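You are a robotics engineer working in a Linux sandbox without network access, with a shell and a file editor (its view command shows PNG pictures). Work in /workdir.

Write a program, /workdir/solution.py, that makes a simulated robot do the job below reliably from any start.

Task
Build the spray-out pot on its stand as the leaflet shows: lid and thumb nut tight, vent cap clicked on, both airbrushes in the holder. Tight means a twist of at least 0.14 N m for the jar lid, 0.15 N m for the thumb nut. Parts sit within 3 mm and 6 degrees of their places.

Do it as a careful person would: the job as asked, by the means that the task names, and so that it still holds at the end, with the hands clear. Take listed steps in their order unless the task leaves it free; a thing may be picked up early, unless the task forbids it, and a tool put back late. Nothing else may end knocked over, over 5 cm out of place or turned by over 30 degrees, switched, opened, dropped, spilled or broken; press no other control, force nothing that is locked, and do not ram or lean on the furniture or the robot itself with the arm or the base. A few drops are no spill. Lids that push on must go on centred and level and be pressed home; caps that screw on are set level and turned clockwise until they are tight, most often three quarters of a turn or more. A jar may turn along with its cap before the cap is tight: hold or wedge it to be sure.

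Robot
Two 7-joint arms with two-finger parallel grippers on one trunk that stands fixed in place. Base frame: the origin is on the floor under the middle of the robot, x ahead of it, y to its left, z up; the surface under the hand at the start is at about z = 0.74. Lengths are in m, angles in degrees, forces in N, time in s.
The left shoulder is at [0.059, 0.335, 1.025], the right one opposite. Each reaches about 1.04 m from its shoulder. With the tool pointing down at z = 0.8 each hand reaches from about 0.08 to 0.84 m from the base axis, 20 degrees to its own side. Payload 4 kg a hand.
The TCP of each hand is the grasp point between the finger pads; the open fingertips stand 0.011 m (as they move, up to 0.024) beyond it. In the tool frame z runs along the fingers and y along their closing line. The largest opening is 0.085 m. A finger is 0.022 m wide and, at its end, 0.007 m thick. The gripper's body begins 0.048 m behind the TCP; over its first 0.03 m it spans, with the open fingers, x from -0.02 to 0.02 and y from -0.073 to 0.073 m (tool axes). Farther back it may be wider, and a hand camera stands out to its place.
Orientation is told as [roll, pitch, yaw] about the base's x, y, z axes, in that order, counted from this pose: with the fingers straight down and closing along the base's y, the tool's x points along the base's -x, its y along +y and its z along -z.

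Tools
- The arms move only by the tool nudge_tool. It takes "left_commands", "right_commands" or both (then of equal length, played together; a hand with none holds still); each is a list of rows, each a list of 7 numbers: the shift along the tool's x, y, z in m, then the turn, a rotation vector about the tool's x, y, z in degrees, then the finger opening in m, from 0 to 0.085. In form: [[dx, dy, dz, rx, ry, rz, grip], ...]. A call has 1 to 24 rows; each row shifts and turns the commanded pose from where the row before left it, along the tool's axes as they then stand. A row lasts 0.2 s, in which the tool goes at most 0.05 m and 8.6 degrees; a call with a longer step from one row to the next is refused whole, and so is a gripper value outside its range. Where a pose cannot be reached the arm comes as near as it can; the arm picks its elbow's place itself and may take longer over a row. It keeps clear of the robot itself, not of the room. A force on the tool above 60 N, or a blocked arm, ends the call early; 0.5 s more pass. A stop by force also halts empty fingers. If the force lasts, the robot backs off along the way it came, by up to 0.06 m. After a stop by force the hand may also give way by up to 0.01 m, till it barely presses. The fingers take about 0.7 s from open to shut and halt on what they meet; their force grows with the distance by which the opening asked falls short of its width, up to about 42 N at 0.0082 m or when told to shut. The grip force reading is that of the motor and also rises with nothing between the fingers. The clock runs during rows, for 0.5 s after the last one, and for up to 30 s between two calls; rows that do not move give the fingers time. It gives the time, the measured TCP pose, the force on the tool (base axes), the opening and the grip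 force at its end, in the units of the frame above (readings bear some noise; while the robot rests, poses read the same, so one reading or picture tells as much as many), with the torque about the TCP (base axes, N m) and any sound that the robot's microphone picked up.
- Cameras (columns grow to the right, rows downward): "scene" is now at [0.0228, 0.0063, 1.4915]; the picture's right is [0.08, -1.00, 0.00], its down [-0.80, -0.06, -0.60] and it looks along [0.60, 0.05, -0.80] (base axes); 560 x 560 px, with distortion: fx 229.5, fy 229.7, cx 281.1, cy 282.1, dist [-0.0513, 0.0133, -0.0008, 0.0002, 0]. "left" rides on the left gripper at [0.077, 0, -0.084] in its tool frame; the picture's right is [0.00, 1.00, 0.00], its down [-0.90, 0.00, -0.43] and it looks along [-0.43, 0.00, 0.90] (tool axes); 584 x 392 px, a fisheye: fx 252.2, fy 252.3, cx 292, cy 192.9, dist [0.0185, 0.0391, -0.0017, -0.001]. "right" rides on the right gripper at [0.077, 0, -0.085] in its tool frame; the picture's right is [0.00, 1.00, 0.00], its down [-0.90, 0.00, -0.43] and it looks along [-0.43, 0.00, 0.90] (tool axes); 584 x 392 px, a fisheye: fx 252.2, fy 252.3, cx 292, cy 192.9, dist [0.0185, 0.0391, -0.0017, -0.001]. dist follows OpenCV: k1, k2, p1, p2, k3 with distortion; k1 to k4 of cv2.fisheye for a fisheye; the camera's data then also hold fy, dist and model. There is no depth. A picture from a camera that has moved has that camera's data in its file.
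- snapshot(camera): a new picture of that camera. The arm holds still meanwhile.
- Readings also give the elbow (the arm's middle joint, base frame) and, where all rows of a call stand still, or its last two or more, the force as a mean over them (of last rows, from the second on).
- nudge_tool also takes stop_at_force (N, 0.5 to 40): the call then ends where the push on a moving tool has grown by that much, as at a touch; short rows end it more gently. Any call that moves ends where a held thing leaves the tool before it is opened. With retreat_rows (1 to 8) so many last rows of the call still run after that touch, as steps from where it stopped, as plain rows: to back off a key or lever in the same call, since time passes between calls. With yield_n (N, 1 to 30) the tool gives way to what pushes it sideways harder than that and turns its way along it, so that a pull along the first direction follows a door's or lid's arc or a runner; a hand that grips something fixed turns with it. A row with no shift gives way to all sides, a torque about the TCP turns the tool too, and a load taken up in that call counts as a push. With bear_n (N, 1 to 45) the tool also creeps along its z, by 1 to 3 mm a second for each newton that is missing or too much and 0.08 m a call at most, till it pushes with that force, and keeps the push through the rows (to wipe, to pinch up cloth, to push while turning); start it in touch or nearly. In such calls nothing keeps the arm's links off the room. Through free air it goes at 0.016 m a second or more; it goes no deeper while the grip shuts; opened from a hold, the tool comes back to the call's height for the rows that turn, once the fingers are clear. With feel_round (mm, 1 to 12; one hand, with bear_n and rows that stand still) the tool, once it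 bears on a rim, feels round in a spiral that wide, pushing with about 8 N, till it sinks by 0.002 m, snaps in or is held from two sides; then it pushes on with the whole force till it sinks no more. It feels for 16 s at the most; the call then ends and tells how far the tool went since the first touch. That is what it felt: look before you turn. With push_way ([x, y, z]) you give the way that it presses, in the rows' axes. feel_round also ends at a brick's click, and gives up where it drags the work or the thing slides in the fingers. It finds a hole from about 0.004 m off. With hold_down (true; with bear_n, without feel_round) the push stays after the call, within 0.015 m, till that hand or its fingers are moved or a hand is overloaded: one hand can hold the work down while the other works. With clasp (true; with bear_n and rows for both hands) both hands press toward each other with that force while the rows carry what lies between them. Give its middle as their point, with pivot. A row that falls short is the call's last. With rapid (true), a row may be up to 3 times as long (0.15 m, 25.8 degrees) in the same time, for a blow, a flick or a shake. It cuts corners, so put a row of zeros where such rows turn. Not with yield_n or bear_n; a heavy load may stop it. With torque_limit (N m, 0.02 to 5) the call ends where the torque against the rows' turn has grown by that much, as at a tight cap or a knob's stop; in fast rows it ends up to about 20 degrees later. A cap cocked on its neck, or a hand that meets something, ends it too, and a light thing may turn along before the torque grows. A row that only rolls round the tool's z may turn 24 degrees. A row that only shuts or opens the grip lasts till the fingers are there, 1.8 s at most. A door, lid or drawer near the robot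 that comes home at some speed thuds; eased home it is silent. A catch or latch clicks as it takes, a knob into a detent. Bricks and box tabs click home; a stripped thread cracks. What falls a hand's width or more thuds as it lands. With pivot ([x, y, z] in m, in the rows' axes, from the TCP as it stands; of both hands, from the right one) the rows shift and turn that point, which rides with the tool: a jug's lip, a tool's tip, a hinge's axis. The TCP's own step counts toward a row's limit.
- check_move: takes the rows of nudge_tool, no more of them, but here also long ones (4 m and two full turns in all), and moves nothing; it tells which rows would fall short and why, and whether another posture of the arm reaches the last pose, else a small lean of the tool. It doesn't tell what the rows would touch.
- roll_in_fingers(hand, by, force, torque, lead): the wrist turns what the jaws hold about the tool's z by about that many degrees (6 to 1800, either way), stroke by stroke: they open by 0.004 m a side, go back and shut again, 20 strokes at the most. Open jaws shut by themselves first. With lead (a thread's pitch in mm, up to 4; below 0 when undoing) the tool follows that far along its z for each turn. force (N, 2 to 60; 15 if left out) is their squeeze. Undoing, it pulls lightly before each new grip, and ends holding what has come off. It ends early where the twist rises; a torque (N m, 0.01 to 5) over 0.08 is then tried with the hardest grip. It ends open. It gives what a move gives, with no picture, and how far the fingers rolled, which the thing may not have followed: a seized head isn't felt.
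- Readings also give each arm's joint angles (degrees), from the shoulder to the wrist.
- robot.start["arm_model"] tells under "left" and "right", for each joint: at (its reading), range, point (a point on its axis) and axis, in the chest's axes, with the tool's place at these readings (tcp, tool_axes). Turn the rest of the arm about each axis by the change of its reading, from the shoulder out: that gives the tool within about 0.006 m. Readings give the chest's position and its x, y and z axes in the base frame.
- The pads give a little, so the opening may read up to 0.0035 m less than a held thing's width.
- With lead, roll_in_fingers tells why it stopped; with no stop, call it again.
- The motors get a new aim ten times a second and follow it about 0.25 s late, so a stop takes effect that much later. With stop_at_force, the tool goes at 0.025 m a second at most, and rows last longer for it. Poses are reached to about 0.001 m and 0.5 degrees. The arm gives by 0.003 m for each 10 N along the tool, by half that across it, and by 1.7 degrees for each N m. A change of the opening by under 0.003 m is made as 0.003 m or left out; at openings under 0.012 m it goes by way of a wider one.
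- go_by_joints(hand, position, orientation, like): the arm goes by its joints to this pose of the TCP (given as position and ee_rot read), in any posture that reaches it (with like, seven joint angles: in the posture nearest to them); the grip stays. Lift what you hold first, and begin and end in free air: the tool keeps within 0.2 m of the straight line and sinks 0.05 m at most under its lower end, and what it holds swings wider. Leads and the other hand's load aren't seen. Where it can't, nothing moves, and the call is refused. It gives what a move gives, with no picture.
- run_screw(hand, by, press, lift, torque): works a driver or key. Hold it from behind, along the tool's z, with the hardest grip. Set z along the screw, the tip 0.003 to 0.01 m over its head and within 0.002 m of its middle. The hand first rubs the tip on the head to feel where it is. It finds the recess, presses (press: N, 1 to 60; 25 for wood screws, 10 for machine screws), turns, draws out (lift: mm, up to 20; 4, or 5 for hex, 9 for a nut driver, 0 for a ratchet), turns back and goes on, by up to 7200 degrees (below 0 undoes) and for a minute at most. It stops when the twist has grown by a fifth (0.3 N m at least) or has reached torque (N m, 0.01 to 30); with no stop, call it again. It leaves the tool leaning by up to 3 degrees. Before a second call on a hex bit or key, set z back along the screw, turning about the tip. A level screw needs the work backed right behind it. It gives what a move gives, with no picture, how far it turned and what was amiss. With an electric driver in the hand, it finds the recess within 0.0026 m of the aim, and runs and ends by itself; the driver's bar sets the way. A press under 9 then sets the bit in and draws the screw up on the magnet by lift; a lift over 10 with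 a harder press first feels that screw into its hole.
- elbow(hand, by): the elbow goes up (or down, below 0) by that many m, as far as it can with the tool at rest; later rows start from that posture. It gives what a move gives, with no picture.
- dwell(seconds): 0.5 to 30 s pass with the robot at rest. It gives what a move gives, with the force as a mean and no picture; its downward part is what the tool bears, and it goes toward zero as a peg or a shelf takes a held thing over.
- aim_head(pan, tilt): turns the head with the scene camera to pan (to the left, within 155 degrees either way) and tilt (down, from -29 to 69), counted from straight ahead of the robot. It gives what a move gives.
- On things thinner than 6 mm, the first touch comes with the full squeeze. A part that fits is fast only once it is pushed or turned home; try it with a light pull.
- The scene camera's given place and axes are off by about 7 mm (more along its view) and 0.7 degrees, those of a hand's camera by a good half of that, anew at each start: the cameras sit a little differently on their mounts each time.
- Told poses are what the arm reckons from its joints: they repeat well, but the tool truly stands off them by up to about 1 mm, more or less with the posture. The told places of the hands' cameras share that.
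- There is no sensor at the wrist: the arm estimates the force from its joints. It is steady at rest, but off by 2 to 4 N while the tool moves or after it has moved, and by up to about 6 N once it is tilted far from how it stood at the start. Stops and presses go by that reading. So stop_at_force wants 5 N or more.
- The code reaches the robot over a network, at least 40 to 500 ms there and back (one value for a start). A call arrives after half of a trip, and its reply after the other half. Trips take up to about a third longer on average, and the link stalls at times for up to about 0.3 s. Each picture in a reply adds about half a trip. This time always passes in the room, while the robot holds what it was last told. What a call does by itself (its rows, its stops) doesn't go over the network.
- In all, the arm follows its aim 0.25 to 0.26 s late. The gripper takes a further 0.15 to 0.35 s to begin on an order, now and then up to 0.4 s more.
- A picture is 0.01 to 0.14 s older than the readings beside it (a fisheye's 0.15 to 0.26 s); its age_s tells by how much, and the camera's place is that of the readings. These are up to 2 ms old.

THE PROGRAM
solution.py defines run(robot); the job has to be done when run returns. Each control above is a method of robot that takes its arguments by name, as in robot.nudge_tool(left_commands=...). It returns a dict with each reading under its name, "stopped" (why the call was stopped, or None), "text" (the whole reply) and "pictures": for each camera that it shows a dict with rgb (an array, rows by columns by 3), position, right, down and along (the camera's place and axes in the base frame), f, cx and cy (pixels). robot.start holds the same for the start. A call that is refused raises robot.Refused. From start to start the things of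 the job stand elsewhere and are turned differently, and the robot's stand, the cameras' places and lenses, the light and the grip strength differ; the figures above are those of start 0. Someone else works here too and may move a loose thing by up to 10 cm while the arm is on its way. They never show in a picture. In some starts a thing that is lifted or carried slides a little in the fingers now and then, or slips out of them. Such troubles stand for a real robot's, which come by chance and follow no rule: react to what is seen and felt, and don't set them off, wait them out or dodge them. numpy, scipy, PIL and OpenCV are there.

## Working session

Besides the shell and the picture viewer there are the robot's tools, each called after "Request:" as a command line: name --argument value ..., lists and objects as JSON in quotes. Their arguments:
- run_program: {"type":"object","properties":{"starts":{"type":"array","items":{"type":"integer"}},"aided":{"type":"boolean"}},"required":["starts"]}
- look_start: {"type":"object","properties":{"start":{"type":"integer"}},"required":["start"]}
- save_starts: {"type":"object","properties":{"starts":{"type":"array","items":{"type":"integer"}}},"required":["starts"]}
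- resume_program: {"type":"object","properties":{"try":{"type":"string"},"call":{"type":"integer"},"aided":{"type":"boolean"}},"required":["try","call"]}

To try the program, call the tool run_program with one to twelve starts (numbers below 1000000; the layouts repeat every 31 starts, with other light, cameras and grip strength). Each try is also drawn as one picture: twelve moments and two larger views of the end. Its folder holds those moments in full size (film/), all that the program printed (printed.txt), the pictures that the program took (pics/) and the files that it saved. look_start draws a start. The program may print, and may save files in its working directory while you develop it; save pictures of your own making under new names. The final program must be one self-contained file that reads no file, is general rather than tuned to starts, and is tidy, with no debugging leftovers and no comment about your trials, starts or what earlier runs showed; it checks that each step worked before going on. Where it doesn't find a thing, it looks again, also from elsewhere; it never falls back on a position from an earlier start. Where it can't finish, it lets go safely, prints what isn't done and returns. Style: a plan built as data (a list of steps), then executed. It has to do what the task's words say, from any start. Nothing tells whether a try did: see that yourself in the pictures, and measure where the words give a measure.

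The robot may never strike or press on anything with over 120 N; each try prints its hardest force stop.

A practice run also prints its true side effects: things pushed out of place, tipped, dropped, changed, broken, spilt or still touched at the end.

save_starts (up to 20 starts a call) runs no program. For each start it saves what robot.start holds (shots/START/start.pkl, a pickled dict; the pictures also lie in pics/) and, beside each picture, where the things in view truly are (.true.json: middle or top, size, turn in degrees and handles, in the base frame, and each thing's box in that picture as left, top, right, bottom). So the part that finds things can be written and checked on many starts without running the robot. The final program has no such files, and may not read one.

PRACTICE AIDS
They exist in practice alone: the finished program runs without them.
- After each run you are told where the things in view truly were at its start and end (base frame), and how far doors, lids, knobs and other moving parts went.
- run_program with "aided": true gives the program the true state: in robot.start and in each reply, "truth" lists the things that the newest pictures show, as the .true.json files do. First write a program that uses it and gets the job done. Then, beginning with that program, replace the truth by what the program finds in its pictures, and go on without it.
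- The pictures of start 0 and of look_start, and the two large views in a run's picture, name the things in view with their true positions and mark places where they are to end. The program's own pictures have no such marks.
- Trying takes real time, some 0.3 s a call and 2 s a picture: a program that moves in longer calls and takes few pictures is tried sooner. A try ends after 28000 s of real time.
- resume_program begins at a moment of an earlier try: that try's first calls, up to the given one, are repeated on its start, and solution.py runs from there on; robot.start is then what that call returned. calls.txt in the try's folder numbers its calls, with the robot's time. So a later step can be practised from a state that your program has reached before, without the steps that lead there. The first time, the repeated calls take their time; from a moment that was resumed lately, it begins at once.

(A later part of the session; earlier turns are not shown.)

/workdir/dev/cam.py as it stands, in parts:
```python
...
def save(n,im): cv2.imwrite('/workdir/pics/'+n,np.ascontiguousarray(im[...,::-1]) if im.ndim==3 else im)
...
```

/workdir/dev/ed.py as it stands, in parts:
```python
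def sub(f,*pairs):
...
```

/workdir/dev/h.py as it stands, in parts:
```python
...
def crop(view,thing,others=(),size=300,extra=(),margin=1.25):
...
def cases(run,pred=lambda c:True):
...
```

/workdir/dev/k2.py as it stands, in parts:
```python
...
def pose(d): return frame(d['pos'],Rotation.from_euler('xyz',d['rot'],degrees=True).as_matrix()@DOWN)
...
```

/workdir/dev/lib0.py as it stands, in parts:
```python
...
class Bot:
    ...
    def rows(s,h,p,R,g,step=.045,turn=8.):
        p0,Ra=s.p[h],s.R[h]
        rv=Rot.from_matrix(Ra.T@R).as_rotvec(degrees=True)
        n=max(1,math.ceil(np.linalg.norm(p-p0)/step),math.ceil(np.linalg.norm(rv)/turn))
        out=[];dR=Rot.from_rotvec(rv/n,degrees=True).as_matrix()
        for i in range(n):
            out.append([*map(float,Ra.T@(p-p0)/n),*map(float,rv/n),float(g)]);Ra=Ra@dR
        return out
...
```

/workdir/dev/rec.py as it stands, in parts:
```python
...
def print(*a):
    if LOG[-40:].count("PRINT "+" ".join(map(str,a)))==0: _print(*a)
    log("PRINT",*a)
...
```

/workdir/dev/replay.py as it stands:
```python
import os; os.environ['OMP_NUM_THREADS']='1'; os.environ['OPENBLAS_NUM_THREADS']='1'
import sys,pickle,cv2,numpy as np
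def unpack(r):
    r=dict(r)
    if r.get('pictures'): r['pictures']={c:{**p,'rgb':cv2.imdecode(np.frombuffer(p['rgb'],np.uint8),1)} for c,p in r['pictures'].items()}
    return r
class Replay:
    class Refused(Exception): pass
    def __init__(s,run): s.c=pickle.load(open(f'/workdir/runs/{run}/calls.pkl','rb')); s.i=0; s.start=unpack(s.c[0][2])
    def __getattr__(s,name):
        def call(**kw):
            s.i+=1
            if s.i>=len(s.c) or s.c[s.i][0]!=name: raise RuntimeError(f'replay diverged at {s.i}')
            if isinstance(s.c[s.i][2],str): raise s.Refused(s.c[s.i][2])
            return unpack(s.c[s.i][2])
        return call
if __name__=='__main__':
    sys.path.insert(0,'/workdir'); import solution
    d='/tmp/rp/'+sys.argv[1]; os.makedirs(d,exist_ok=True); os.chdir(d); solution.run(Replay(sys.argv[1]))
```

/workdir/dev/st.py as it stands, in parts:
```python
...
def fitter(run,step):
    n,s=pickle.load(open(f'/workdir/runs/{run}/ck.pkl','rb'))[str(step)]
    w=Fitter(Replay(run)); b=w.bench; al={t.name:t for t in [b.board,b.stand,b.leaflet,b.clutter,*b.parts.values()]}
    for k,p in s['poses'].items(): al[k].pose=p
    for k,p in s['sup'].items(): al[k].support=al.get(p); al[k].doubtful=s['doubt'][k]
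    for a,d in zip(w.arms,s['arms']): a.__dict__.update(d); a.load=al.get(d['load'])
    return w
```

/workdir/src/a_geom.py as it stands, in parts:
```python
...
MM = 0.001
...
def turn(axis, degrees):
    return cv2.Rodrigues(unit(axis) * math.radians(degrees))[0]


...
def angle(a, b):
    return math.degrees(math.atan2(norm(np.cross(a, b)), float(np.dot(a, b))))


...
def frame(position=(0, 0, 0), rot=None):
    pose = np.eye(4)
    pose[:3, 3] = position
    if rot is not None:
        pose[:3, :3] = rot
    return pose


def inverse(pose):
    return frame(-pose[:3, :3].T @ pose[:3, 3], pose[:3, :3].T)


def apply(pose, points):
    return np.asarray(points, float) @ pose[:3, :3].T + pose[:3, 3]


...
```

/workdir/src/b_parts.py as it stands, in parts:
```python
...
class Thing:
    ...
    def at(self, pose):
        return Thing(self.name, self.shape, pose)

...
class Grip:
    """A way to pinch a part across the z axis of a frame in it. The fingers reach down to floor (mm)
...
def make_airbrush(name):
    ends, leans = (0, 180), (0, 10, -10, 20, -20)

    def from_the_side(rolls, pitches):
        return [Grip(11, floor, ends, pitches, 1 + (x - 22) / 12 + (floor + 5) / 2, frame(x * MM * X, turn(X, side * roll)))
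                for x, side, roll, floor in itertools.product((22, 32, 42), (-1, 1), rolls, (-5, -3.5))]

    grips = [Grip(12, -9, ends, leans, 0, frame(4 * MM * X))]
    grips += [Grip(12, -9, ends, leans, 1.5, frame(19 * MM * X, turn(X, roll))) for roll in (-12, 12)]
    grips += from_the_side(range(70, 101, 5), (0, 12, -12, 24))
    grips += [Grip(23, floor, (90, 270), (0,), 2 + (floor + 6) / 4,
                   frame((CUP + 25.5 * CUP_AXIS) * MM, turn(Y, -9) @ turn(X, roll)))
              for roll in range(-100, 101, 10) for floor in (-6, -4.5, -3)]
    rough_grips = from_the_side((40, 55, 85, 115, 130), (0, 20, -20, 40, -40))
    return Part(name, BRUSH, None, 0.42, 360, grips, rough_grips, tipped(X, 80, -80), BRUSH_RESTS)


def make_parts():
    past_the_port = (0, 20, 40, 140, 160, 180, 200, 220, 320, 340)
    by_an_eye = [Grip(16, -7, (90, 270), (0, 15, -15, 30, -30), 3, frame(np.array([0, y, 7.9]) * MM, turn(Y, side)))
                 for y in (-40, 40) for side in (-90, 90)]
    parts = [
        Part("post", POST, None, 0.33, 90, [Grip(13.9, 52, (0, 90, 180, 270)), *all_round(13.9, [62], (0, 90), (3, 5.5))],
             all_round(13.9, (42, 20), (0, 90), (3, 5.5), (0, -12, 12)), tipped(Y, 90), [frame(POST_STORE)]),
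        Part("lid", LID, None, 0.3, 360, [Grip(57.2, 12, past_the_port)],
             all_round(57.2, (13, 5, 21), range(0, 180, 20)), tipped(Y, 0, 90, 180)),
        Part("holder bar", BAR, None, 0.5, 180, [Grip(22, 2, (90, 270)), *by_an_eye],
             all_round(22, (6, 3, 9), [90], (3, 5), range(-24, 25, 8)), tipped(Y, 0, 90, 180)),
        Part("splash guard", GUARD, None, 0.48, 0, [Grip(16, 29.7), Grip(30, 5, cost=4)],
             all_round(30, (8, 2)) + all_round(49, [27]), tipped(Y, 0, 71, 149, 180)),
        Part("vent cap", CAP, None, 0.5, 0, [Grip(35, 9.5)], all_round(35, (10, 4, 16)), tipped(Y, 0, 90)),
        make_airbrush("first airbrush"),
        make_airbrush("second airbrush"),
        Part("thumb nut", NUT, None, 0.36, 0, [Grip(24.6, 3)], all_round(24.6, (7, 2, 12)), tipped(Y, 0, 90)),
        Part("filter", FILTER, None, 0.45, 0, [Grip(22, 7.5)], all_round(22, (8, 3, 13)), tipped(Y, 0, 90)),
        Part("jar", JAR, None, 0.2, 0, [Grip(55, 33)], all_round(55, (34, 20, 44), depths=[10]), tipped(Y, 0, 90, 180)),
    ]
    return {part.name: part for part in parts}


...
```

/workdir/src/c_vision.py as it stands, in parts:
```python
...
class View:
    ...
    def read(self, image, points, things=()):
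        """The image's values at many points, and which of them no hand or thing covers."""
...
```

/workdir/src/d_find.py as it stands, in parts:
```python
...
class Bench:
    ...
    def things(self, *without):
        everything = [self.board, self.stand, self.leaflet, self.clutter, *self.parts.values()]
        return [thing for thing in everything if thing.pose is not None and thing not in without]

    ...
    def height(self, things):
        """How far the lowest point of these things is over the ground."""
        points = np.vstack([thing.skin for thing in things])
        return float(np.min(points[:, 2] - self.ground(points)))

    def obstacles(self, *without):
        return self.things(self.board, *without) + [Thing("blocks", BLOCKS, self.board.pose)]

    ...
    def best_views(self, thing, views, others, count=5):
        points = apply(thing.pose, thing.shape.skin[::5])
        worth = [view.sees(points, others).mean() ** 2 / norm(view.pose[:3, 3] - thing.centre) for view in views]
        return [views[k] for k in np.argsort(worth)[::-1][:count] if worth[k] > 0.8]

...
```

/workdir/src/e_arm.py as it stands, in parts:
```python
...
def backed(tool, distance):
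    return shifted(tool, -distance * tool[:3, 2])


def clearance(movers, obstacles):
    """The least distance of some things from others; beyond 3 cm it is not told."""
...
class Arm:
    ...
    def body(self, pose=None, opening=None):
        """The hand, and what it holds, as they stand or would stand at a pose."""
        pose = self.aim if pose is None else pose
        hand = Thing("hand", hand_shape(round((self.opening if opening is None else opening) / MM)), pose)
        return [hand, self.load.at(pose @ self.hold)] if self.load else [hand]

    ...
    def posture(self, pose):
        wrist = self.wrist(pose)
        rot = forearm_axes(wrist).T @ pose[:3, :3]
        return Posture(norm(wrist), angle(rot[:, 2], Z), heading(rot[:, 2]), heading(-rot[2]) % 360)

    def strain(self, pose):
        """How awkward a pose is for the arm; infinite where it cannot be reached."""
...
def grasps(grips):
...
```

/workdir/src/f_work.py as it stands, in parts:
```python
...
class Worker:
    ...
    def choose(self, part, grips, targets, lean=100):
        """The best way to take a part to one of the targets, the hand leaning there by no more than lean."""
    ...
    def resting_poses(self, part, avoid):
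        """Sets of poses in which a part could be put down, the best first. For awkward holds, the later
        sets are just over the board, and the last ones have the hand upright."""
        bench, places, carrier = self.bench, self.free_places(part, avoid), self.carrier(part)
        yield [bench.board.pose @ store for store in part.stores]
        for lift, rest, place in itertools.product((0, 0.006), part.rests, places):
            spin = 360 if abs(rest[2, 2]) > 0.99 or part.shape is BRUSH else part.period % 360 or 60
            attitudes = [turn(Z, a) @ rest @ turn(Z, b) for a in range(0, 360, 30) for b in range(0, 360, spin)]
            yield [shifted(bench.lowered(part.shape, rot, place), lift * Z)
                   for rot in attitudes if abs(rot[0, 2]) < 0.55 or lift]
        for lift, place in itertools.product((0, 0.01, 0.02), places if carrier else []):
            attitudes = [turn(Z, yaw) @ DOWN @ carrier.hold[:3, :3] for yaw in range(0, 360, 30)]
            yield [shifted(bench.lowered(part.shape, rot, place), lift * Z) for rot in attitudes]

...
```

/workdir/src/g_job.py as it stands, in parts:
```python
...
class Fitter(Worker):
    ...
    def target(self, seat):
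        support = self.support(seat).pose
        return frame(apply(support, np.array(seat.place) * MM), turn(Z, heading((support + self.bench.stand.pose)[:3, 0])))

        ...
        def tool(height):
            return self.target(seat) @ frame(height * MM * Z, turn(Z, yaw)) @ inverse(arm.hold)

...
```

```bash
cd /workdir && cat dev/sim.py && cat dev/rec.py && cat dev/mk.sh dev/x1.py dev/ed.py
```

```text
"""Offline kinematic rehearsal: min-norm IK, perfect sight, random drops and slides.  sim.py FROM TO [drop] [slide] [-v]"""
from h import *
import json, collections, traceback
from multiprocessing import Pool
START=pickle.load(open('/workdir/shots/3/start.pkl','rb'))
class Kin:
    def __init__(s,m):
        s.at=np.array(m['at']); s.axes=unit(np.array(m['axis'])); s.pts=np.array(m['point']); s.chest=frame((0,0,1.0247))
        s.tool=frame(m['tcp'],Rotation.from_matrix(np.array(m['tool_axes']).T).as_matrix()); s.range=np.array(m['range']); s.q=s.at.copy(); s.cmd=s.fk(s.q)[0]; s.open=0.085
    def fk(s,q):
        T=s.chest; A=[];P=[]
        for a,p,d in zip(s.axes,s.pts,q-s.at):
            A.append(T[:3,:3]@a); P.append(apply(T,p)); R=turn(a,d); T=T@frame(p-R@p,R)
        T=T@s.tool; A=np.array(A);P=np.array(P)
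        return T,np.vstack([np.cross(A,T[:3,3]-P).T,A.T]),P
    def ik(s,q,goal):
        q=np.array(q,float)
        for _ in range(30):
            T,J,_p=s.fk(q); e=np.r_[(goal-T)[:3,3],np.radians(rotvec(goal[:3,:3]@T[:3,:3].T))]
            if norm(e)<3e-4: break
            W=np.ones(7)
            for _ in range(2):
                dq=W*(J.T@np.linalg.solve((J*W)@J.T+1e-4*np.eye(6),e)); W=W*~((q<=s.range[:,0])&(dq<0)|(q>=s.range[:,1])&(dq>0))
            dq*=min(1,0.3/np.abs(dq).max()); q=np.clip(q+np.degrees(dq),*s.range.T)
        return q
def segdist(a,b,c,d): return np.linalg.norm(np.linspace(a,b,9)[:,None]-np.linspace(c,d,9),axis=2).min()
class Fake:
    class Refused(Exception): pass
    def __init__(s):
        s.K={h:Kin(START['arm_model'][h]) for h in HANDS}; s.start=s.reply(); s.n=0; s.hist=[]; s.ev=collections.Counter(); s.m=dict(j6=99,elb=9,arms=9); s.hook=lambda h:None
    def reply(s,text='',stopped=None):
        r={'text':text,'stopped':stopped,'chest position':[0,0,1.0247],'chest axes':np.eye(3)}
        for h,k in s.K.items():
            T,_,P=k.fk(k.q); r.update({h+'_position':T[:3,3],h+'_ee_rot':Rotation.from_matrix(T[:3,:3]@DOWN).as_euler('xyz',degrees=True),h+'_opening':k.open,h+'_joint angles':k.q,h+'_elbow':P[3]})
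        return r
    def watch(s,h):
        P,Q=(k.fk(k.q)[2] for k in s.K.values()); m=s.m
        m['j6']=min(m['j6'],s.K[h].q[5]); m['elb']=min(m['elb'],P[3,2],Q[3,2]); m['arms']=min(m['arms'],*(segdist(P[i],P[j],Q[k],Q[l]) for i,j in((3,5),(5,6)) for k,l in((3,5),(5,6))))
    def nudge_tool(s,**kw):
        s.n+=1; h='left' if 'left_commands' in kw else 'right'; k=s.K[h]
        if s.n>3000: raise RuntimeError('too many calls')
        for r in kw[h+'_commands']:
            if norm(r[:3])>0.05 or norm(r[3:6])>8.6: raise RuntimeError('row too long')
        for r in kw[h+'_commands']:
            k.open=r[6] or k.open
            if not any(r[:6]): continue
            k.cmd=k.cmd@frame(r[:3],Rotation.from_rotvec(r[3:6],degrees=True).as_matrix()); k.q=k.ik(k.q,k.cmd); s.watch(h); T=k.fk(k.q)[0]
            if V: s.hist.append((s.n,k.q.round().astype(int),np.round(k.cmd[:3,3],2),np.round(k.cmd[:3,2],2),np.round(np.multiply(Arm(s,h).posture(k.cmd),(1000,1,1,1))).astype(int)))
            if np.any(np.greater(gap(T,k.cmd),(0.005,2))): s.ev['short']+=1; [say('    ',*x) for x in s.hist[-24::2]]; say('short',h,k.q.round(),np.round(k.cmd[:3,3],2),np.round(k.cmd[:3,2],2),np.round(Arm(s,h).posture(k.cmd),2),'elbow',k.fk(k.q)[2][3].round(2)); k.cmd=T; return s.reply('out of reach')
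            if len(kw)==1 and len(kw[h+'_commands'])>2 and s.hook(h): return s.reply(stopped='left the tool')
        return s.reply()
    def dwell(s,**kw): s.n+=1; return s.reply()
    def elbow(s,hand,by):
        s.n+=1; s.ev['elbow']+=1; k=s.K[hand]
        for _ in range(60):
            _,J,P=k.fk(k.q); v=np.linalg.svd(J)[2][-1]*4; c=[k.ik(k.q+v,k.cmd),k.ik(k.q-v,k.cmd)]; z=[k.fk(q)[2][3,2] for q in c]
            if max(z)<P[3,2]+0.0015: break
            k.q=c[int(np.argmax(z))]; s.watch(hand)
        return s.reply()
    def go_by_joints(s,hand,position,orientation,like):
        s.n+=1; s.ev['unfold']+=1; k=s.K[hand]; say('unfold',hand,k.q.round()); k.cmd=frame(position,Rotation.from_euler('xyz',orientation,degrees=True).as_matrix()@DOWN); k.q=k.ik(like,k.cmd); return s.reply()
V='-v' in sys.argv
def say(*a):
    if V: sys.stdout.write(' '.join(map(str,a))+'\n')
SEATS={s.arguments[0].part:s.arguments[0] for s in PLAN if s.arguments}
def layout(seed,rng):
    T={}
    for f in glob.glob(f'/workdir/shots/{seed%31}/pics/*.true.json'):
        for t in json.load(open(f))['things']: T[t['name'],tuple(t['centre'])]=t
    get=lambda n:[t for t in T.values() if t['name']==n]
    B=Bench(); c=get('pot stand')[0]['centre'] if get('pot stand') else np.array(get('square post')[0]['centre'])-(.145,-.25,0); B.board.pose=B.stand.pose=B.clutter.pose=frame((c[0],c[1],0.746))
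    B.leaflet.pose=B.board.pose@frame((rng.uniform(.215,.228),rng.uniform(-.12,.0),-0.006))
    for n,p in B.parts.items():
        ts=get(TN.get(n,n))[n=='second airbrush':]
        near=[B.board.pose@s for s in p.stores if not ts or norm(apply(B.board.pose@s,p.shape.centre)-ts[0]['centre'])<0.02]
        near=[q for q in near if not any(o.pose is not None and gap(o.pose,q)[0]<.01 for o in B.parts.values())]
        if near: p.pose=near[0]; continue
        while not ts:
            c=apply(B.board.pose,(rng.uniform(-.1,.15),rng.uniform(-.3,.3),0))
            if clearance([p.at(frame(c))],B.obstacles())>0.02 and min(norm(c-t['centre']) for t in T.values())>0.08: ts=[dict(centre=c,yaw=-90,tilt=80*(p.shape is BRUSH))]
        t=ts[0]; rot=turn(Z,t['yaw']+90)
        if t['tilt']>45: rot=rot@(p.rests[rng.integers(2)] if p.shape is BRUSH else turn(Z,rng.uniform(0,360))@p.rests[1])
        p.pose=B.settled(p.shape,rot,np.array(t['centre']))
    while clearance(list(B.parts.values()),[B.leaflet])<0.004: B.leaflet.pose=shifted(B.leaflet.pose,(0.0005,-0.005,0))
    return B
def job(seed):
    rng=np.random.default_rng(seed); B=layout(seed,rng); R=Fake(); w=Fitter(R); b=w.bench; held={}; notes=[]; t0=time.process_time()
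    sys.modules['h'].print=lambda m:(notes.append(m),say('PRINT',m))
    def sync():
        for h,(p,hold) in held.items(): p.pose=R.K[h].cmd@hold
    def see(p,*a):
        sync()
        if p.name in B.parts:
            p.pose=B.parts[p.name].pose
        return True
    def find(p,views):
        see(p); p.doubtful=False
        if not p.period: p.pose=B.parts[p.name].pose=p.pose@frame(rot=turn(Z,heading(-Z@p.pose[:3,:3])))
        return True
    def fall(p,rot,spread):
        for k in range(200):
            q=B.settled(p.shape,rot,p.centre+rng.normal(0,spread+k*0.001,3))
            if clearance([p.at(q)],B.obstacles(p))>0.001: break
        p.pose=q; say('lands',p.name,np.round(p.centre,3),'tilt',round(angle(q[:3,2],Z)))
    def hook(h):
        if h in held and not b.parts[held[h][0].name].support:
            sync(); p,hold=held[h]; u=rng.random()
            if u<DROP/40:
                del held[h]; R.K[h].open=0; R.ev['drop']+=1; fall(p,turn(Z,rng.uniform(0,360))@p.rests[rng.integers(len(p.rests))],0.03); return True
            if u>1-SLIDE/40:
                R.ev['slide']+=1; held[h]=p,turned(shifted(hold,rng.normal(0,.002,3)*(1,0,1)),turn(Y,rng.normal(0,10)),0.012*Z)
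    R.hook=hook
    def find_board(views): b.board.pose=b.stand.pose=b.clutter.pose=B.board.pose; return True
    b.find_board=find_board; b.find_leaflet=lambda v:setattr(b.leaflet,'pose',B.leaflet.pose); b.calibrate=lambda v:True; b.balance=lambda v:None
    b.find=find; b.follow=b.track=b.shows=see
    class Vw:
        def __init__(s,arm,*a,**k): s.arm=arm; s.pose=arm.aim@CAMERA; R.n+=2
    w.look=Vw
    def route(arm,a,g):
        r=Worker.route(w,arm,a,g)
        if V and r[0]<0.6:
            f=lambda p:f'{np.round(p[:3,3],2)} z{np.round(p[:3,2],2)} {np.round(arm.posture(p),2)}'
            P=np.array([arm.posture(p) for p in arm.sweep(a,g)]); say('  route',arm.name,round(r[0],2),f(a),'->',f(g),'min',P.min(0).round(2),'max',P.max(0).round(2))
        return r
    w.route=route
    for arm in w.arms:
        def patch(arm):
            h=arm.name
            def grip(part,width):
                R.K[h].open=width; Arm.grip(arm,part,width); held[h]=B.parts[part.name],inverse(R.K[h].cmd)@B.parts[part.name].pose; say('grip',h,part.name,'lean',round(angle(arm.aim[:3,2],-Z)),R.K[h].q.round())
            def jaws(o):
                if o>0 and h in held:
                    sync(); p=held.pop(h)[0]; seat=SEATS[p.name]; t=w.target(seat); say('free',h,p.name,'lean',round(angle(arm.aim[:3,2],-Z)),R.K[h].q.round())
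                    if gap(p.pose,t)[0]<0.008: p.pose=squared(frame(t[:3,3],turn(Z,heading(p.pose[:3,0]))),t,p.period)
                    elif any(gap(p.pose,B.board.pose@s)[0]<0.01 for s in p.stores): p.pose=min((B.board.pose@s for s in p.stores),key=lambda q:gap(q,p.pose)[0])
                    else:
                        R.ev['aside']+=1; rot=p.pose[:3,:3]; up=Z@rot
                        ups=[Z@r@turn(Z,k) for r in p.rests for k in range(0,360,p.period or 10)]+[Z@r@turn(Z,k) for r in p.rests for k in range(0,360,10)]*(p.shape is LID)
                        fall(p,swing(rot@max(ups,key=lambda u:u@up),Z)@rot,0)
                Arm.jaws(arm,o)
            def touch(goal,force,step=0.005):
                down=arm.load and goal[2,3]<arm.aim[2,3]
                return Arm.touch(arm,shifted(goal,0.005*Z) if down else goal,force,step) or bool(down)
            def roll(by,torque,pitch):
                p=min((B.parts['lid'],B.parts['thumb nut']),key=lambda p:norm(p.centre-arm.aim[:3,3])); seat=SEATS[p.name]; th=seat.thread
                left=((p.pose-w.target(seat))[2,3]/MM/th.pitch+th.turns)*360; free=p.name=='lid' and not held
                d=by if free else min(by,left); p.pose=shifted(p.pose,-Z*d/360*th.pitch*MM*(not free))@frame(rot=turn(Z,-d))
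                r=arm.posture(arm.aim).roll; e=r-np.clip(r-d,25,335); arm.go(*[arm.aim@frame(rot=turn(Z,e*i/4)) for i in range(1,5)]); return d,d<by
            arm.grip,arm.jaws,arm.touch,arm.roll=grip,jaws,touch,roll; arm.press=lambda *a,**k:setattr(arm,'heard','snap')
        patch(arm)
    try:
        left=list(itertools.dropwhile(lambda s:(say('STEP',s.words),w.carry_out(s))[1],PLAN)); left+=[s for s in LET_GO if not w.carry_out(s)]
    except Exception: left=[None]; notes.append(traceback.format_exc()[-300:])
    R.ev['unfold']-=2
    notes=[f'{n}x {m.split(": ",1)[-1][:200]}' for m,n in collections.Counter(notes).items() if 'slipped out' not in m and 'has slid' not in m]
    return seed,not left,R.n,+R.ev,{k:round(float(v),2) for k,v in R.m.items()},notes,round(time.process_time()-t0)
A=[a for a in sys.argv[1:] if a[0]!='-']; DROP,SLIDE=(float(x) for x in (A[2:]+[0,0])[:2])
if __name__=='__main__':
    out=[]
    for r in (map if V else Pool(2).imap)(job,range(int(A[0]),int(A[1]))):
        out.append(r)
        if not r[1] or r[5] or r[3]['unfold'] or r[4]['arms']<0.13 or r[4]['elb']<1.0 or '-a' in sys.argv: sys.stdout.write(f"{r[0]} {'ok' if r[1] else 'FAIL'} {r[2]} {dict(r[3])} {r[4]} {r[5]} {r[6]}s\n".replace("'",'')); sys.stdout.flush()
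    sys.stdout.write(f"ok {sum(r[1] for r in out)}/{len(out)} calls {np.mean([r[2] for r in out]):.0f} {dict(sum((r[3] for r in out),collections.Counter()))} cpu {np.mean([r[6] for r in out]):.0f}\n")


# ======================= DEV WRAPPER =======================
import pickle, time as _time, traceback, base64, zlib
np.set_printoptions(precision=4,suppress=True,linewidth=200)
TN={'post':'square post','lid':'jar lid','filter':'vent filter','first airbrush':'red-handled airbrush','second airbrush':'red-handled airbrush','stand':'pot stand'}
STD=('time','left_','right_','chest','head pan')
LOG=[]
def log(*a): LOG.append(' '.join(str(x) for x in a))
class Rec:
    def __init__(s,robot,n0=0): s.r=robot; s.start=robot.start; s.Refused=robot.Refused; s.calls=[('start',{},s.pack(robot.start))]; s.truth=[]; s.n=n0; s.t=0
    def pack(s,r):
        r=dict(r)
        if r.get('pictures'): r['pictures']={c:{**p,'rgb':cv2.imencode('.png',np.asarray(p['rgb']),[cv2.IMWRITE_PNG_COMPRESSION,1])[1].tobytes()} for c,p in r['pictures'].items()}
        return r
    def __getattr__(s,name):
        def call(**kw):
            s.n+=1
            try: r=getattr(s.r,name)(**kw)
            except s.Refused as e:
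                s.calls.append((name,kw,str(e))); log(f'  #{s.n}',name,'REFUSED',e); raise
            s.calls.append((name,kw,s.pack(r)))
            if name=='snapshot': s.truth=r.get('truth',[]); log(f'  #{s.n} snap',kw['camera']); return r
            s.t=r.get('time',s.t)
            extra=' | '.join(l for l in r['text'].split('\n') if not l.startswith(STD) and 'joints allow' not in l).replace("; the commanded pose now lies on the row's line, as far along as the tool got",'').replace('the force on the tool changed by as much as was asked','TOUCH').replace('; the commanded pose is now the measured one','')
            h=kw.get('hand') or ('left' if 'left_commands' in kw else 'right' if 'right_commands' in kw else None)
            if h and 'time' in r:
                rows=kw.get(h+'_commands',[]); o={k:v for k,v in kw.items() if 'commands' not in k and k not in('hand','push_way','like','position','orientation')}
                log(f"  #{s.n} t{r['time']} {name[:5]} {h[0]} n{len(rows)}",o or '',r[h+'_position'],r[h+'_ee_rot'],'F',r[h+'_wrist_force'],'T',r[h+'_torque'],'op',r[h+'_opening'],r[h+'_grip_force'],extra)
            elif extra.strip(): log(f'  #{s.n}',name,extra)
            return r
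        return call
def truth_of(rec,th):
    c=[t for t in rec.truth if t['name']==TN.get(th.name,th.name)]
    if not c or th.pose is None: return ''
    t=min(c,key=lambda t:norm(t['centre']-th.centre)); return f"err {np.round((th.centre-t['centre'])*1000,1)} true tilt {t['tilt']} yaw {t['yaw']}"
def describe(th): return 'none' if th.pose is None else f"{np.round(th.pose[:3,3]*1000,1)} tilt {angle(th.pose[:3,2],Z):.1f} yaw {heading(th.pose[:3,0]):.1f}"
def after(cls,name,fn):
    old=getattr(cls,name)
    def new(self,*a,**k):
        t=_time.process_time(); r=old(self,*a,**k); fn(self,r,_time.process_time()-t,*a,**k); return r
    setattr(cls,name,new)
REC=None
def instrument():
    old=Bench.trial
    def trial(b,*a): r=old(b,*a); TR.append(r[0]); return r
    Bench.trial=trial; TR=[]
    def fnd(b,r,t,p,v,*a,**k): log('FIND',p.name,r,describe(p),[round(x,2) for x in sorted(TR)[::-1][:3]],truth_of(REC,p),f'{t:.1f}s'); TR.clear()
    after(Bench,'find',fnd)
    after(Bench,'shows',lambda b,r,t,p,v: log('SHOWS',[f.name for f in traceback.extract_stack() if f.name in('pick','insert','check','straddle','twist','search')][-1:],p.name,r,[round(agreement(p,[x],b.things(p)),2) for x in v[:3]],describe(p),truth_of(REC,p)))
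    after(Worker,'choose',lambda w,m,t,p,*a,**k: log('CHOOSE',p.name,m and f"{m.arm.name} cost {m.cost:.1f} open {m.opening:.3f} take-tilt {angle((p.pose@m.grasp.tool)[:3,2],-Z):.0f} give-tilt {angle((m.target@m.grasp.tool)[:3,2],-Z):.0f} tool {np.round(m.grasp.tool[:3,3]*1000,1)} postures {np.round(m.arm.posture(p.pose@m.grasp.tool),3)} {np.round(m.arm.posture(m.target@m.grasp.tool),3)}",f'{t:.1f}s'))
    oldt=Bench.track
    def track(b,p,*a):
        q=p.at(p.pose); t=_time.process_time(); r=oldt(b,p,*a); d=(p.centre-q.centre)*1000; e=rotvec(p.pose[:3,:3]@q.pose[:3,:3].T)
        CASES[-1].update(believed=q.pose,priors=a[1:])
        log('   JUMP' if norm(d)>2 or norm(e)>3 else '   moved',p.name,np.round(d,1),np.round(e,1),f'{_time.process_time()-t:.1f}s'); return r
    Bench.track=track
    after(Fitter,'check',lambda w,r,t,arm,seat: log('CHECK',seat.part,w.bench.parts[seat.part].support is not None,np.round((w.bench.parts[seat.part].pose-w.target(seat))[:3,3]*1000,1)))
    after(Fitter,'twist',lambda w,r,t,arm,seat,*a: log('TWIST',seat.part,r,'proud',round(w.proud(seat),1)))
    after(Fitter,'insert',lambda w,r,t,arm,seat,*a: log('INSERTED',seat.part,'proud',round(w.proud(seat),1)))
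_print=print
def print(*a):
    if LOG[-40:].count("PRINT "+" ".join(map(str,a)))==0: _print(*a)
    log("PRINT",*a)
def state(w):
    b=w.bench; al=[b.board,b.stand,b.leaflet,b.clutter,*b.parts.values()]
    return dict(poses={t.name:t.pose for t in al},doubt={p.name:p.doubtful for p in b.parts.values()},sup={p.name:p.support and p.support.name for p in b.parts.values()},arms=[dict(mount=a.mount,gain=a.gain,aim=a.aim,asked=a.asked,hold=a.hold,width=a.width,load=a.load and a.load.name) for a in w.arms])
def restore(w,s):
    b=w.bench; al={t.name:t for t in [b.board,b.stand,b.leaflet,b.clutter,*b.parts.values()]}
    for n,p in s['poses'].items(): al[n].pose=p
    for n,p in s['sup'].items(): al[n].support=al.get(p)
    for n in s['sup']: al[n].doubtful=s.get('doubt',{}).get(n,False)
    for a,d in zip(w.arms,s['arms']): a.__dict__.update(d); a.load=al.get(d['load'])
CASES=[]
def record_cases():
    old=View.__init__
    def init(v,*a,**k): old(v,*a,**k); v.n=len(REC.calls)-1
    View.__init__=init
    def case(kind):
        def f(b,r,t,p,views,*a,**k):
            CASES.append(dict(kind=kind,where=[f.name for f in traceback.extract_stack()][-4:-2],part=p.name,ok=r,truth=REC.truth,n=REC.n,poses={t.name:t.pose for t in b.things()},
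              views=[dict(n=v.n,arm=v.arm.name,mount=v.arm.mount,slip=v.slip,gain=v.gain,opening=v.opening,others=[(o.pose,round(abs(o.shape.pieces[0].corners[:,1]).min()*2000)) for o in v.others]) for v in views]))
        return f
    after(Bench,'shows',case('shows')); after(Bench,'find',case('find'))
RESUME=None; CK={}
def experiment(body):
    def run(robot):
        global REC
        REC=Rec(robot,RESUME[1] if RESUME else 0); instrument(); record_cases(); w=Fitter(REC)
        if RESUME: restore(w,RESUME[2])
        try: body(w); CK['end']=(REC.n,state(w))
        except Exception: log(traceback.format_exc()); print(traceback.format_exc()[-600:])
        finally:
            open('log.txt','w').write('\n'.join(LOG)+'\n')
            for n,o in (('calls',REC.calls),('cases',CASES),('ck',CK)): pickle.dump(o,open(n+'.pkl','wb'))
    return run
def mark(w,n): CK[n]=(REC.n,state(w)); log('=====',n,REC.n,'t',REC.t)
def true(w,arm,*names):
    for t in REC.snapshot(camera=arm.name)['truth']:
        if t['name'] in names: log('   TRUE',t['name'],t['centre'],t.get('yaw'),t.get('tilt'))
def whole(w,stop=None):
    k0=int(RESUME[0]) if RESUME else 0; ok=True
    for k,step in enumerate(PLAN[:stop]):
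        if k<k0: continue
        mark(w,str(k)); log('STEP',step.words)
        if not w.carry_out(step): print('FAILED',step.words); ok=False; break
    mark(w,'99')
    for step in LET_GO:
        if not w.carry_out(step): print('FAILED',step.words)
    T=REC.snapshot(camera='scene').get('truth',[])
    for t in T: log('END',t['name'],t['centre'],t.get('yaw'),t.get('tilt'))
    print('done' if ok else 'NOT DONE')
#!/bin/bash
cd /workdir; cat src/*.py dev/rec.py dev/$1 > solution.py; python3 -c "import solution"
@experiment
def run(w): whole(w)
def sub(f,*pairs):
    import glob
    f=glob.glob('/workdir/src/'+f+'*')[0]; s=open(f).read()
    for a,b in zip(pairs[::2],pairs[1::2]):
        if isinstance(a,tuple):
            assert s.count(a[0])==1,(f,a[0],s.count(a[0])); i=s.index(a[0]); j=s.index(a[1],i+1) if a[1] else len(s); s=s[:i]+b+s[j:]
        else:
            assert s.count(a)==1,(f,a,s.count(a)); s=s.replace(a,b)
    open(f,'w').write(s)
```

```bash
cd /workdir/dev && cat h.py st.py && timeout 500 python3 sim.py 11 12 -v 2>&1 | tail -30 | cut -c1-220; ls /workdir/runs /workdir/runs/* | head -80
```

```text
import os; os.environ['OMP_NUM_THREADS']='1'; os.environ['OPENBLAS_NUM_THREADS']='1'
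import glob, time, sys, pickle
import cam as C
for _f in sorted(glob.glob('/workdir/src/*.py')): exec(compile(open(_f).read(),_f,'exec'))
np.set_printoptions(precision=4,suppress=True,linewidth=170)
class FakeArm:
    def __init__(s,name): s.name=name; s.mount=np.eye(4); s.gain=np.ones(3)
def load(run):
    S=C.shots(run); arms={h:FakeArm(h) for h in HANDS}; T={}
    for c,r in S:
        for t in r.get('truth',[]): T[(t['name'],tuple(np.round(t['centre'],2)))]=t
    V=[View(r['pictures'][c],arms[c],r['state'][c+'_opening'] if 'state' in r else .085) for c,r in S]
    return S,V,arms,list(T.values())
def draw(view,things,others=(),scale=2,box=None,pads=False):
    im=cv2.resize(np.clip(view.image,0,255).astype(np.uint8),None,fx=scale,fy=scale,interpolation=cv2.INTER_CUBIC)
    trs=[Trace(t,view,[o for o in list(others)+list(things) if o is not t]) for t in things]
    if pads: trs.append(Trace(Thing('pads',pad_marks(view.opening),view.tool),view,None))
    for tr in trs:
        if not len(tr.points): continue
        _,px,_,ac=tr.place()
        for p,a,o in zip((px+.5)*scale-.5,ac,tr.outline):
            cv2.circle(im,(int(p[0]*16),int(p[1]*16)),10,(0,255,0) if o else (255,0,255),-1,cv2.LINE_AA,4)
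    return im
def crop(view,thing,others=(),size=300,extra=(),margin=1.25):
    px=view.project(thing.corners); c=(px.min(0)+px.max(0))/2; w=max(np.ptp(px,axis=0).max()*margin,30); sc=size/w
    M=np.array([[sc,0,size/2-c[0]*sc],[0,sc,size/2-c[1]*sc]])
    im=cv2.warpAffine(np.clip(view.image,0,255).astype(np.uint8),M,(size,size),flags=cv2.INTER_CUBIC)
    for t in [thing,*extra]:
        tr=Trace(t,view,[o for o in others if o is not t])
        if len(tr.points):
            _,px,_,ac=tr.place()
            for p,o in zip(px*sc+M[:,2],tr.outline): cv2.circle(im,(int(p[0]*16),int(p[1]*16)),12,(0,255,0) if o else (255,0,255),-1,cv2.LINE_AA,4)
    return im
from replay import unpack
TN={'post':'square post','lid':'jar lid','filter':'vent filter','first airbrush':'red-handled airbrush','second airbrush':'red-handled airbrush','stand':'pot stand'}
def cases(run,pred=lambda c:True):
    f=f'/workdir/runs/{run}/cases.pkl'
    if not os.path.exists(f): f=f'/tmp/rp/{run}/cases.pkl'
    calls=pickle.load(open(f'/workdir/runs/{run}/calls.pkl','rb')); memo={}
    for c in pickle.load(open(f,'rb')):
        if not pred(c): continue
        b=Bench()
        for t in [b.board,b.stand,b.leaflet,b.clutter,*b.parts.values()]: t.pose=c['poses'].get(t.name)
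        V=[]
        for d in c['views']:
            if d['n'] not in memo:
                a=FakeArm(d['arm']); a.mount=d['mount']; v=View(unpack(calls[d['n']][2])['pictures'][d['arm']],a,d['opening'],[Thing('hand',hand_shape(k),p) for p,k in d['others']])
                v.slip=d['slip']; v.gain=a.gain=d['gain']; v.image=(v.image*v.gain).astype(np.float32); v.n=d['n']; v.truth=calls[d['n']][2].get('truth',[]); memo[d['n']]=v
            V.append(memo[d['n']])
        yield c,b,b.parts[c['part']],V
from h import *
from replay import Replay
def fitter(run,step):
    n,s=pickle.load(open(f'/workdir/runs/{run}/ck.pkl','rb'))[str(step)]
    w=Fitter(Replay(run)); b=w.bench; al={t.name:t for t in [b.board,b.stand,b.leaflet,b.clutter,*b.parts.values()]}
    for k,p in s['poses'].items(): al[k].pose=p
    for k,p in s['sup'].items(): al[k].support=al.get(p); al[k].doubtful=s['doubt'][k]
    for a,d in zip(w.arms,s['arms']): a.__dict__.update(d); a.load=al.get(d['load'])
    return w
grip left splash guard lean 15 [  1.  42.  21. 105. -32.  51. -91.]
free left splash guard lean 65 [  67.   61.   15.   82.   54.   69. -137.]
STEP set the lid on the jar
grip left lid lean 2 [  6.  40. -18. 108.  23.  36. -30.]
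free left lid lean 12 [ 17.  56. -23.  57.  15.  81. -26.]
STEP screw the lid tight
grip right jar lean 80 [  77.   75.   16.   86.   83.   65. -159.]
free right jar lean 80 [  77.   75.   16.   86.   83.   65. -159.]
STEP turn the lid's port to the front
STEP set the filter into the lid
  route right 0.0 [0.49 0.08 0.8 ] z[ 0.95 -0.25 -0.17] [  0.54  80.37 -87.15  21.25] -> [ 0.45 -0.5   1.03] z[ 0.  0. -1.] [  0.53  73.79   0.   312.88] min [  0.53  73.79 -84.62  29.83] max [  0.54  80.21   0.   312.88
grip left filter lean 0 [ -4.  49. -14.  87.  15.  46. 113.]
free left filter lean 0 [ 17.  46. -21.  73.  17.  64. 110.]
STEP click the vent cap on
grip left vent cap lean 0 [  8.  55. -18.  74.  18.  54. 115.]
free left vent cap lean 0 [ 15.  46. -25.  73.  19.  65. 124.]
STEP set the post into its socket
grip right post lean 0 [ 13.  59.  17.  53. -15.  70.  91.]
free right post lean 0 [ 37.  47.  17.  76. -14.  59.  72.]
STEP set the holder bar on the post
PRINT set the holder bar on the post: the holder bar cannot be taken to a better place
PRINT set the holder bar on the post: the holder bar cannot be taken to a better place
PRINT set the holder bar on the post: the holder bar cannot be taken to a better place
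PRINT set the holder bar on the post: the holder bar cannot be taken to a better place
PRINT set the holder bar on the post: the holder bar cannot be taken to a better place
PRINT set the holder bar on the post: the holder bar cannot be taken to a better place
PRINT set the holder bar on the post: the holder bar cannot be taken to a better place
PRINT set the holder bar on the post: the holder bar cannot be taken to a better place
11 FAIL 346 {elbow: 9} {j6: 27.02, elb: 1.13, arms: 0.21} [8x the holder bar cannot be taken to a better place] 145s
ok 0/1 calls 346 {'elbow': 9} cpu 145
/workdir/runs:
003_start0
004_start0
005_start12
005_start5
006_start12
007_start14
008_start0
008_start13
008_start15
008_start7
009_start7
010_start13
010_start3
010_start7
011_start7
012_start7
013_start7
014_start7
015_start7
016_start7
017_start7
018_start7
019_start7
020_start7
021_start14
022_start14
023_start0
023_start1
023_start11
023_start16
023_start2
023_start20
023_start22
023_start6
024_start1
025_start0
025_start10
025_start11
025_start12
025_start13
025_start22
025_start3
025_start4
025_start5
025_start7
025_start8
025_start9
026_start0
027_start10
027_start11
027_start12
027_start14
027_start15
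027_start17
027_start22
027_start4
028_start4

/workdir/runs/003_start0:
calls.txt
film
film.png
pics
printed.txt
shots.pkl
solution.py

/workdir/runs/004_start0:
calls.txt
film
film.png
pics
printed.txt
shots.pkl
solution.py

/workdir/runs/005_start12:
calls.txt
film
```

```bash
cd /workdir/dev && cat > t20.py <<'EOF'
from h import *
run='027_start11'
for c,b,p,V in cases(run,lambda c:c['part']=='holder bar' and c['kind']=='find'):
    print(np.round(inverse(b.board.pose)@p.pose,3))
    for q in b.parts.values():
        if q.pose is not None: print(q.name,np.round(apply(inverse(b.board.pose),q.centre)*1000))
    V=b.best_views(p,V,b.things(p),6)
    ims=[crop(v,p,b.things(p),400,margin=2.6) for v in V]
    while len(ims)<6: ims.append(ims[0]*0)
    C.save('t20.png',np.vstack([np.hstack(ims[:3]),np.hstack(ims[3:])]))
    break
EOF
python3 t20.py; grep -E "^FIND" ../runs/027_start11/log.txt | cut -c1-200 | head -12
```

```text
[[ 0.93   0.02   0.366  0.188]
 [-0.022  1.     0.001  0.021]
 [-0.366 -0.009  0.93  -0.001]
 [ 0.     0.     0.     1.   ]]
post [ 145. -250.   54.]
lid [-94. 209.  17.]
holder bar [191.  21.   6.]
FIND post True [ 708.3 -250.7  746. ] tilt 0.0 yaw -1.3 [np.float64(0.47)] err [ 0.3 -0.7 -0.3] true tilt 0 yaw -90.0 0.2s
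FIND lid True [471.2 209.5 746. ] tilt 0.0 yaw 31.5 [np.float64(0.42), np.float64(0.3), np.float64(0.11)] err [ 0.1 -0.8  0.3] true tilt 0 yaw -59.0 2.9s
FIND holder bar True [751.   20.2 744.8] tilt 21.5 yaw -1.4 [np.float64(0.7), np.float64(0.69), np.float64(0.69)] err [ 0.9 -0.8  0.1] true tilt 24 yaw -91.0 3.7s
FIND splash guard True [477.  326.3 751.9] tilt 69.2 yaw 95.7 [np.float64(0.54), np.float64(0.54), np.float64(0.25)] err [ 0.2  0.  -0.3] true tilt 71 yaw 178.0 6.5s
FIND vent cap True [619.3 151.6 746. ] tilt 0.0 yaw 118.8 [np.float64(0.83), np.float64(0.82), np.float64(0.36)] err [ 0.3 -0.4 -0.2] true tilt 0 yaw -40.0 3.8s
FIND first airbrush True [ 560.4 -244.7  780.4] tilt 6.5 yaw -0.5 [np.float64(0.66), np.float64(0.0)] err [ 0.7  0.2 -0.4] true tilt 6 yaw -90.0 1.9s
FIND second airbrush True [ 577.9 -350.   749.3] tilt 81.4 yaw 133.0 [np.float64(0.53), np.float64(0.47), np.float64(0.35)] err [-0.3 -1.5  0.3] true tilt 82 yaw 56.0 3.3s
FIND thumb nut True [728.2 118.4 746. ] tilt 0.0 yaw 57.8 [np.float64(0.7), np.float64(0.7), np.float64(0.7)] err [ 0.2 -0.6 -0. ] true tilt 0 yaw -160.0 2.8s
FIND filter True [592.4 288.7 745.6] tilt 0.0 yaw -73.0 [np.float64(0.65), np.float64(0.3), np.float64(0.3)] err [ 0.4 -0.3 -0.5] true tilt 0 yaw -159.0 4.8s
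FIND jar True [692.  285.2 746. ] tilt 0.0 yaw 135.8 [np.float64(0.4), np.float64(0.23), np.float64(0.1)] err [ 0.  -0.8  0.3] true tilt 0 yaw 128.0 5.2s
```

View /workdir/pics/t20.png

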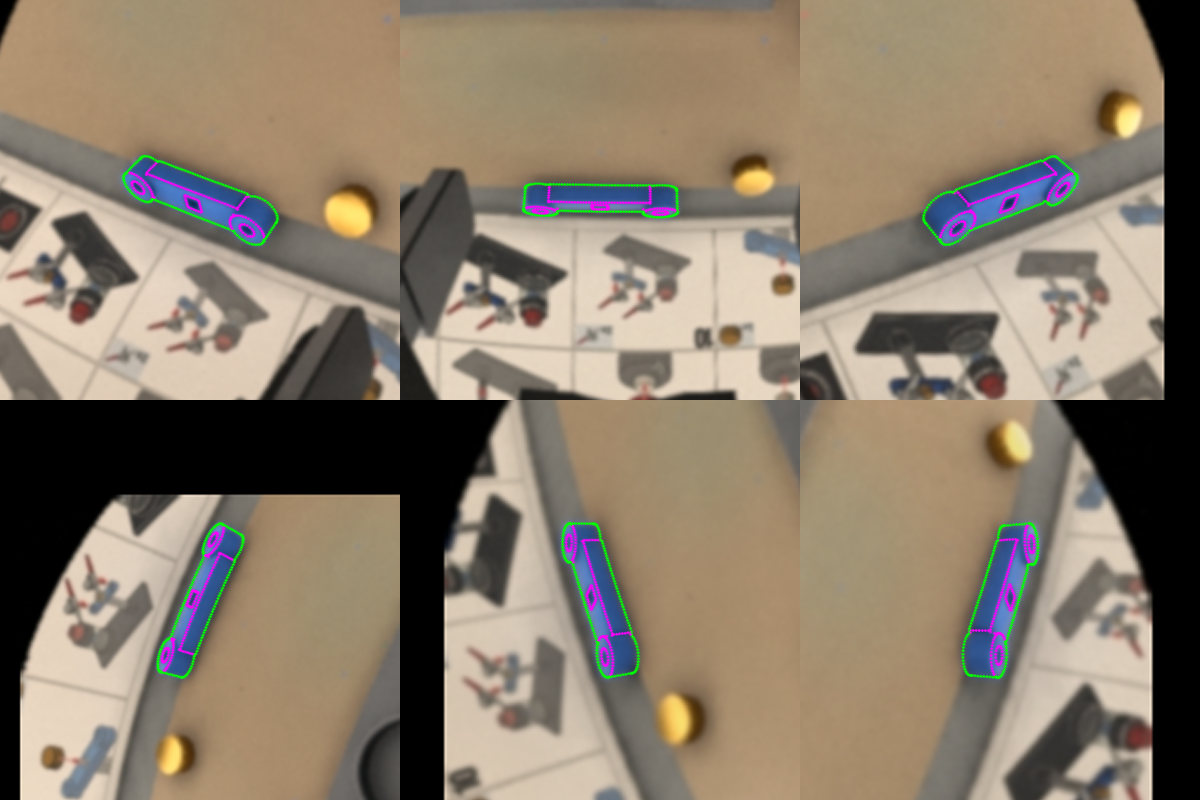

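```bash
cd /workdir/dev && cat > t21.py <<'EOF'
from st import *
for run in ('027_start11','025_start11','023_start11'):
    try: w=fitter(run,9)
    except Exception as e: print(run,repr(e)); continue
    b=w.bench; p=b.parts['holder bar']
    print(run,np.round((inverse(b.board.pose)@b.leaflet.pose)[:3,3],3),np.round(p.centre,4),angle(p.pose[:3,2],Z))
    t0=time.time()
    for k,targets in enumerate(w.resting_poses(p,())):
        targets=[t for t in targets if clearance([p.at(t)], b.things(p,b.board))>0.005]
        m=w.choose(p,p.grips+p.rough_grips,targets) if targets else None
        if m:
            take=p.pose@m.grasp.tool
            print(k,m.arm.name,round(m.cost,1),m.opening,np.round(take[:3,3],3),np.round(take[:3,2],2),np.round(take[:3,1],2),np.round(m.arm.posture(take),3),'target tilt',angle(m.target[:3,2],Z),b.height([p.at(m.target)])); break
    else: print('none')
    print(time.time()-t0)
EOF
python3 t21.py
```

```text
027_start11 [ 0.224  0.001 -0.003] [0.7539 0.0202 0.7521] 21.50376836315495
none
15.770655870437622
025_start11 [ 0.224  0.001 -0.002] [0.7538 0.0201 0.7524] 21.55904934647709
none
17.183358430862427
023_start11 [ 0.224  0.001 -0.003] [0.7538 0.0201 0.7523] 21.46986735818178
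none
16.447535276412964
```

```bash
cd /workdir/dev && cat > t22.py <<'EOF'
from st import *
import collections
w=fitter('027_start11',9)
b=w.bench; p=b.parts['holder bar']; obs=b.obstacles(p); cnt=collections.Counter(); rows=[]
for arm in w.arms:
    for g in grasps(p.grips+p.rough_grips):
        take=p.pose@g.tool
        if take[2,2]>-0.3: continue
        s=max(arm.strain(take),arm.strain(backed(take,.05)))
        if s==math.inf: cnt['strain']+=1; continue
        if not all(clearance(arm.body(take,g.width+sp)[:1],[p])>-0.3*MM for sp in (.003,.012)): cnt['self']+=1; continue
        hands=[arm.body(backed(take,k),g.width+.012)[0] for k in (0,.025,.05)]
        h=b.height(hands[:1]); r=clearance(hands,obs)
        rows.append((min(h-.0004,r-.0012),arm.name,round(s,1),round(h*1000,1),round(r*1000,1),np.round(take[:3,2],2),np.round(take[:3,1],2),np.round(g.tool[:3,3]*1000),round(g.width*1000,1)))
print(cnt)
for r in sorted(rows,key=lambda r:-r[0])[:14]: print(*r[1:])
print([a.aim[:3,3] for a in w.arms])
EOF
python3 t22.py
```

```text
Counter({'strain': 1430, 'self': 171})
right 0.2 0.4 7.3 [ 0.1   0.45 -0.89] [ 0.97 -0.22 -0.01] [-8. -9. 25.] 25.4
right 0.2 0.4 7.3 [ 0.1   0.45 -0.89] [-0.97  0.22  0.01] [-8. -9. 25.] 25.4
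left 0 0.3 6.6 [ 0.08 -0.47 -0.88] [-0.98 -0.18  0.01] [-8.  9. 25.] 25.4
left 0 0.3 6.6 [ 0.08 -0.47 -0.88] [ 0.98  0.18 -0.01] [-8.  9. 25.] 25.4
left 0.9 -1.1 7.4 [ 0.05 -0.25 -0.97] [-1.   -0.08 -0.03] [-8.  5. 24.] 25.4
left 0.9 -1.1 7.4 [ 0.05 -0.25 -0.97] [1.   0.08 0.03] [-8.  5. 24.] 25.4
right 0.2 -1.4 6.3 [ 0.1   0.45 -0.89] [ 0.97 -0.22 -0.01] [-8. -9. 24.] 25.4
right 0.2 -1.4 6.3 [ 0.1   0.45 -0.89] [-0.97  0.22  0.01] [-8. -9. 24.] 25.4
left 0 -1.5 5.7 [ 0.08 -0.47 -0.88] [-0.98 -0.18  0.01] [-8.  9. 24.] 25.4
left 0 -1.5 5.7 [ 0.08 -0.47 -0.88] [ 0.98  0.18 -0.01] [-8.  9. 24.] 25.4
left 0.5 -1.5 -0.7 [-0.01 -0.69 -0.73] [-0.97 -0.17  0.17] [-5. 13. 22.] 24.3
left 0.5 0.0 -0.9 [-0.01 -0.69 -0.73] [ 0.97  0.17 -0.17] [-6. 14. 23.] 24.3
right 0.1 -2.4 7.0 [ 0.1   0.45 -0.89] [ 0.97 -0.22 -0.01] [-8. -9. 22.] 25.4
right 0.1 -2.4 7.0 [ 0.1   0.45 -0.89] [-0.97  0.22  0.01] [-8. -9. 22.] 25.4
[array([0.6125, 0.091 , 0.9151]), array([ 0.5628, -0.0576,  0.9083])]
```

```bash
cd /workdir/dev && python3 - <<'EOF'
exec(open('/workdir/dev/ed.py').read())
sub('b','[90], (3, 5), range(-24, 25, 8))','[90], (2.3, 3.5, 5), range(-24, 25, 8))',
 '''        return [Grip(11, floor, ends, pitches, 1 + (x - 22) / 12 + (floor + 5) / 2, frame(x * MM * X, turn(X, side * roll)))
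''','''        return [Grip(11, floor, ends, pitches, 2.5 + (x - 22) / 12 + (floor + 5) / 2,
                     frame(x * MM * X, turn(X, side * roll)))
''',
 "(90, 270), (0,), 2 + (floor + 6) / 4,","(90, 270), (0,), 1 + (floor + 6) / 4,")
EOF
python3 t21.py
```

```text
027_start11 [ 0.224  0.001 -0.003] [0.7539 0.0202 0.7521] 21.50376836315495
none
24.38409423828125
025_start11 [ 0.224  0.001 -0.002] [0.7538 0.0201 0.7524] 21.55904934647709
none
25.972613096237183
023_start11 [ 0.224  0.001 -0.003] [0.7538 0.0201 0.7523] 21.46986735818178
10 left 10.3 0.03742857142857143 [0.753 0.025 0.774] [ 0.05 -0.25 -0.97] [-1.   -0.09 -0.03] [  0.719  72.836 -13.124 110.542] target tilt 0.0 0.006000000000000005
14.759990930557251
```

```bash
cd /workdir/dev && python3 - <<'EOF'
exec(open('/workdir/dev/ed.py').read())
sub('f','itertools.product((0, 0.006), part.rests, places)','itertools.product((0, 0.01), part.rests, places)')
EOF
python3 t21.py; cd /workdir; bash dev/mk.sh x1.py
```

```text
027_start11 [ 0.224  0.001 -0.003] [0.7539 0.0202 0.7521] 21.50376836315495
10 left 10.2 0.03742857142857143 [0.753 0.03  0.772] [ 0.08 -0.47 -0.88] [-0.98 -0.18  0.01] [  0.688  59.66  -30.274 100.449] target tilt 0.0 0.010000000000000009
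14.626325607299805
025_start11 [ 0.224  0.001 -0.002] [0.7538 0.0201 0.7524] 21.55904934647709
10 left 10.2 0.03742857142857143 [0.753 0.03  0.772] [ 0.08 -0.47 -0.88] [ 0.98  0.18 -0.01] [  0.689  59.87  -30.677 280.007] target tilt 0.0 0.010000000000000009
14.284871578216553
023_start11 [ 0.224  0.001 -0.003] [0.7538 0.0201 0.7523] 21.46986735818178
10 left 10.1 0.03742857142857143 [0.752 0.03  0.772] [ 0.08 -0.47 -0.88] [ 0.98  0.18 -0.01] [  0.688  59.533 -30.352 280.379] target tilt 0.0 0.010000000000000009
13.44557499885559
```

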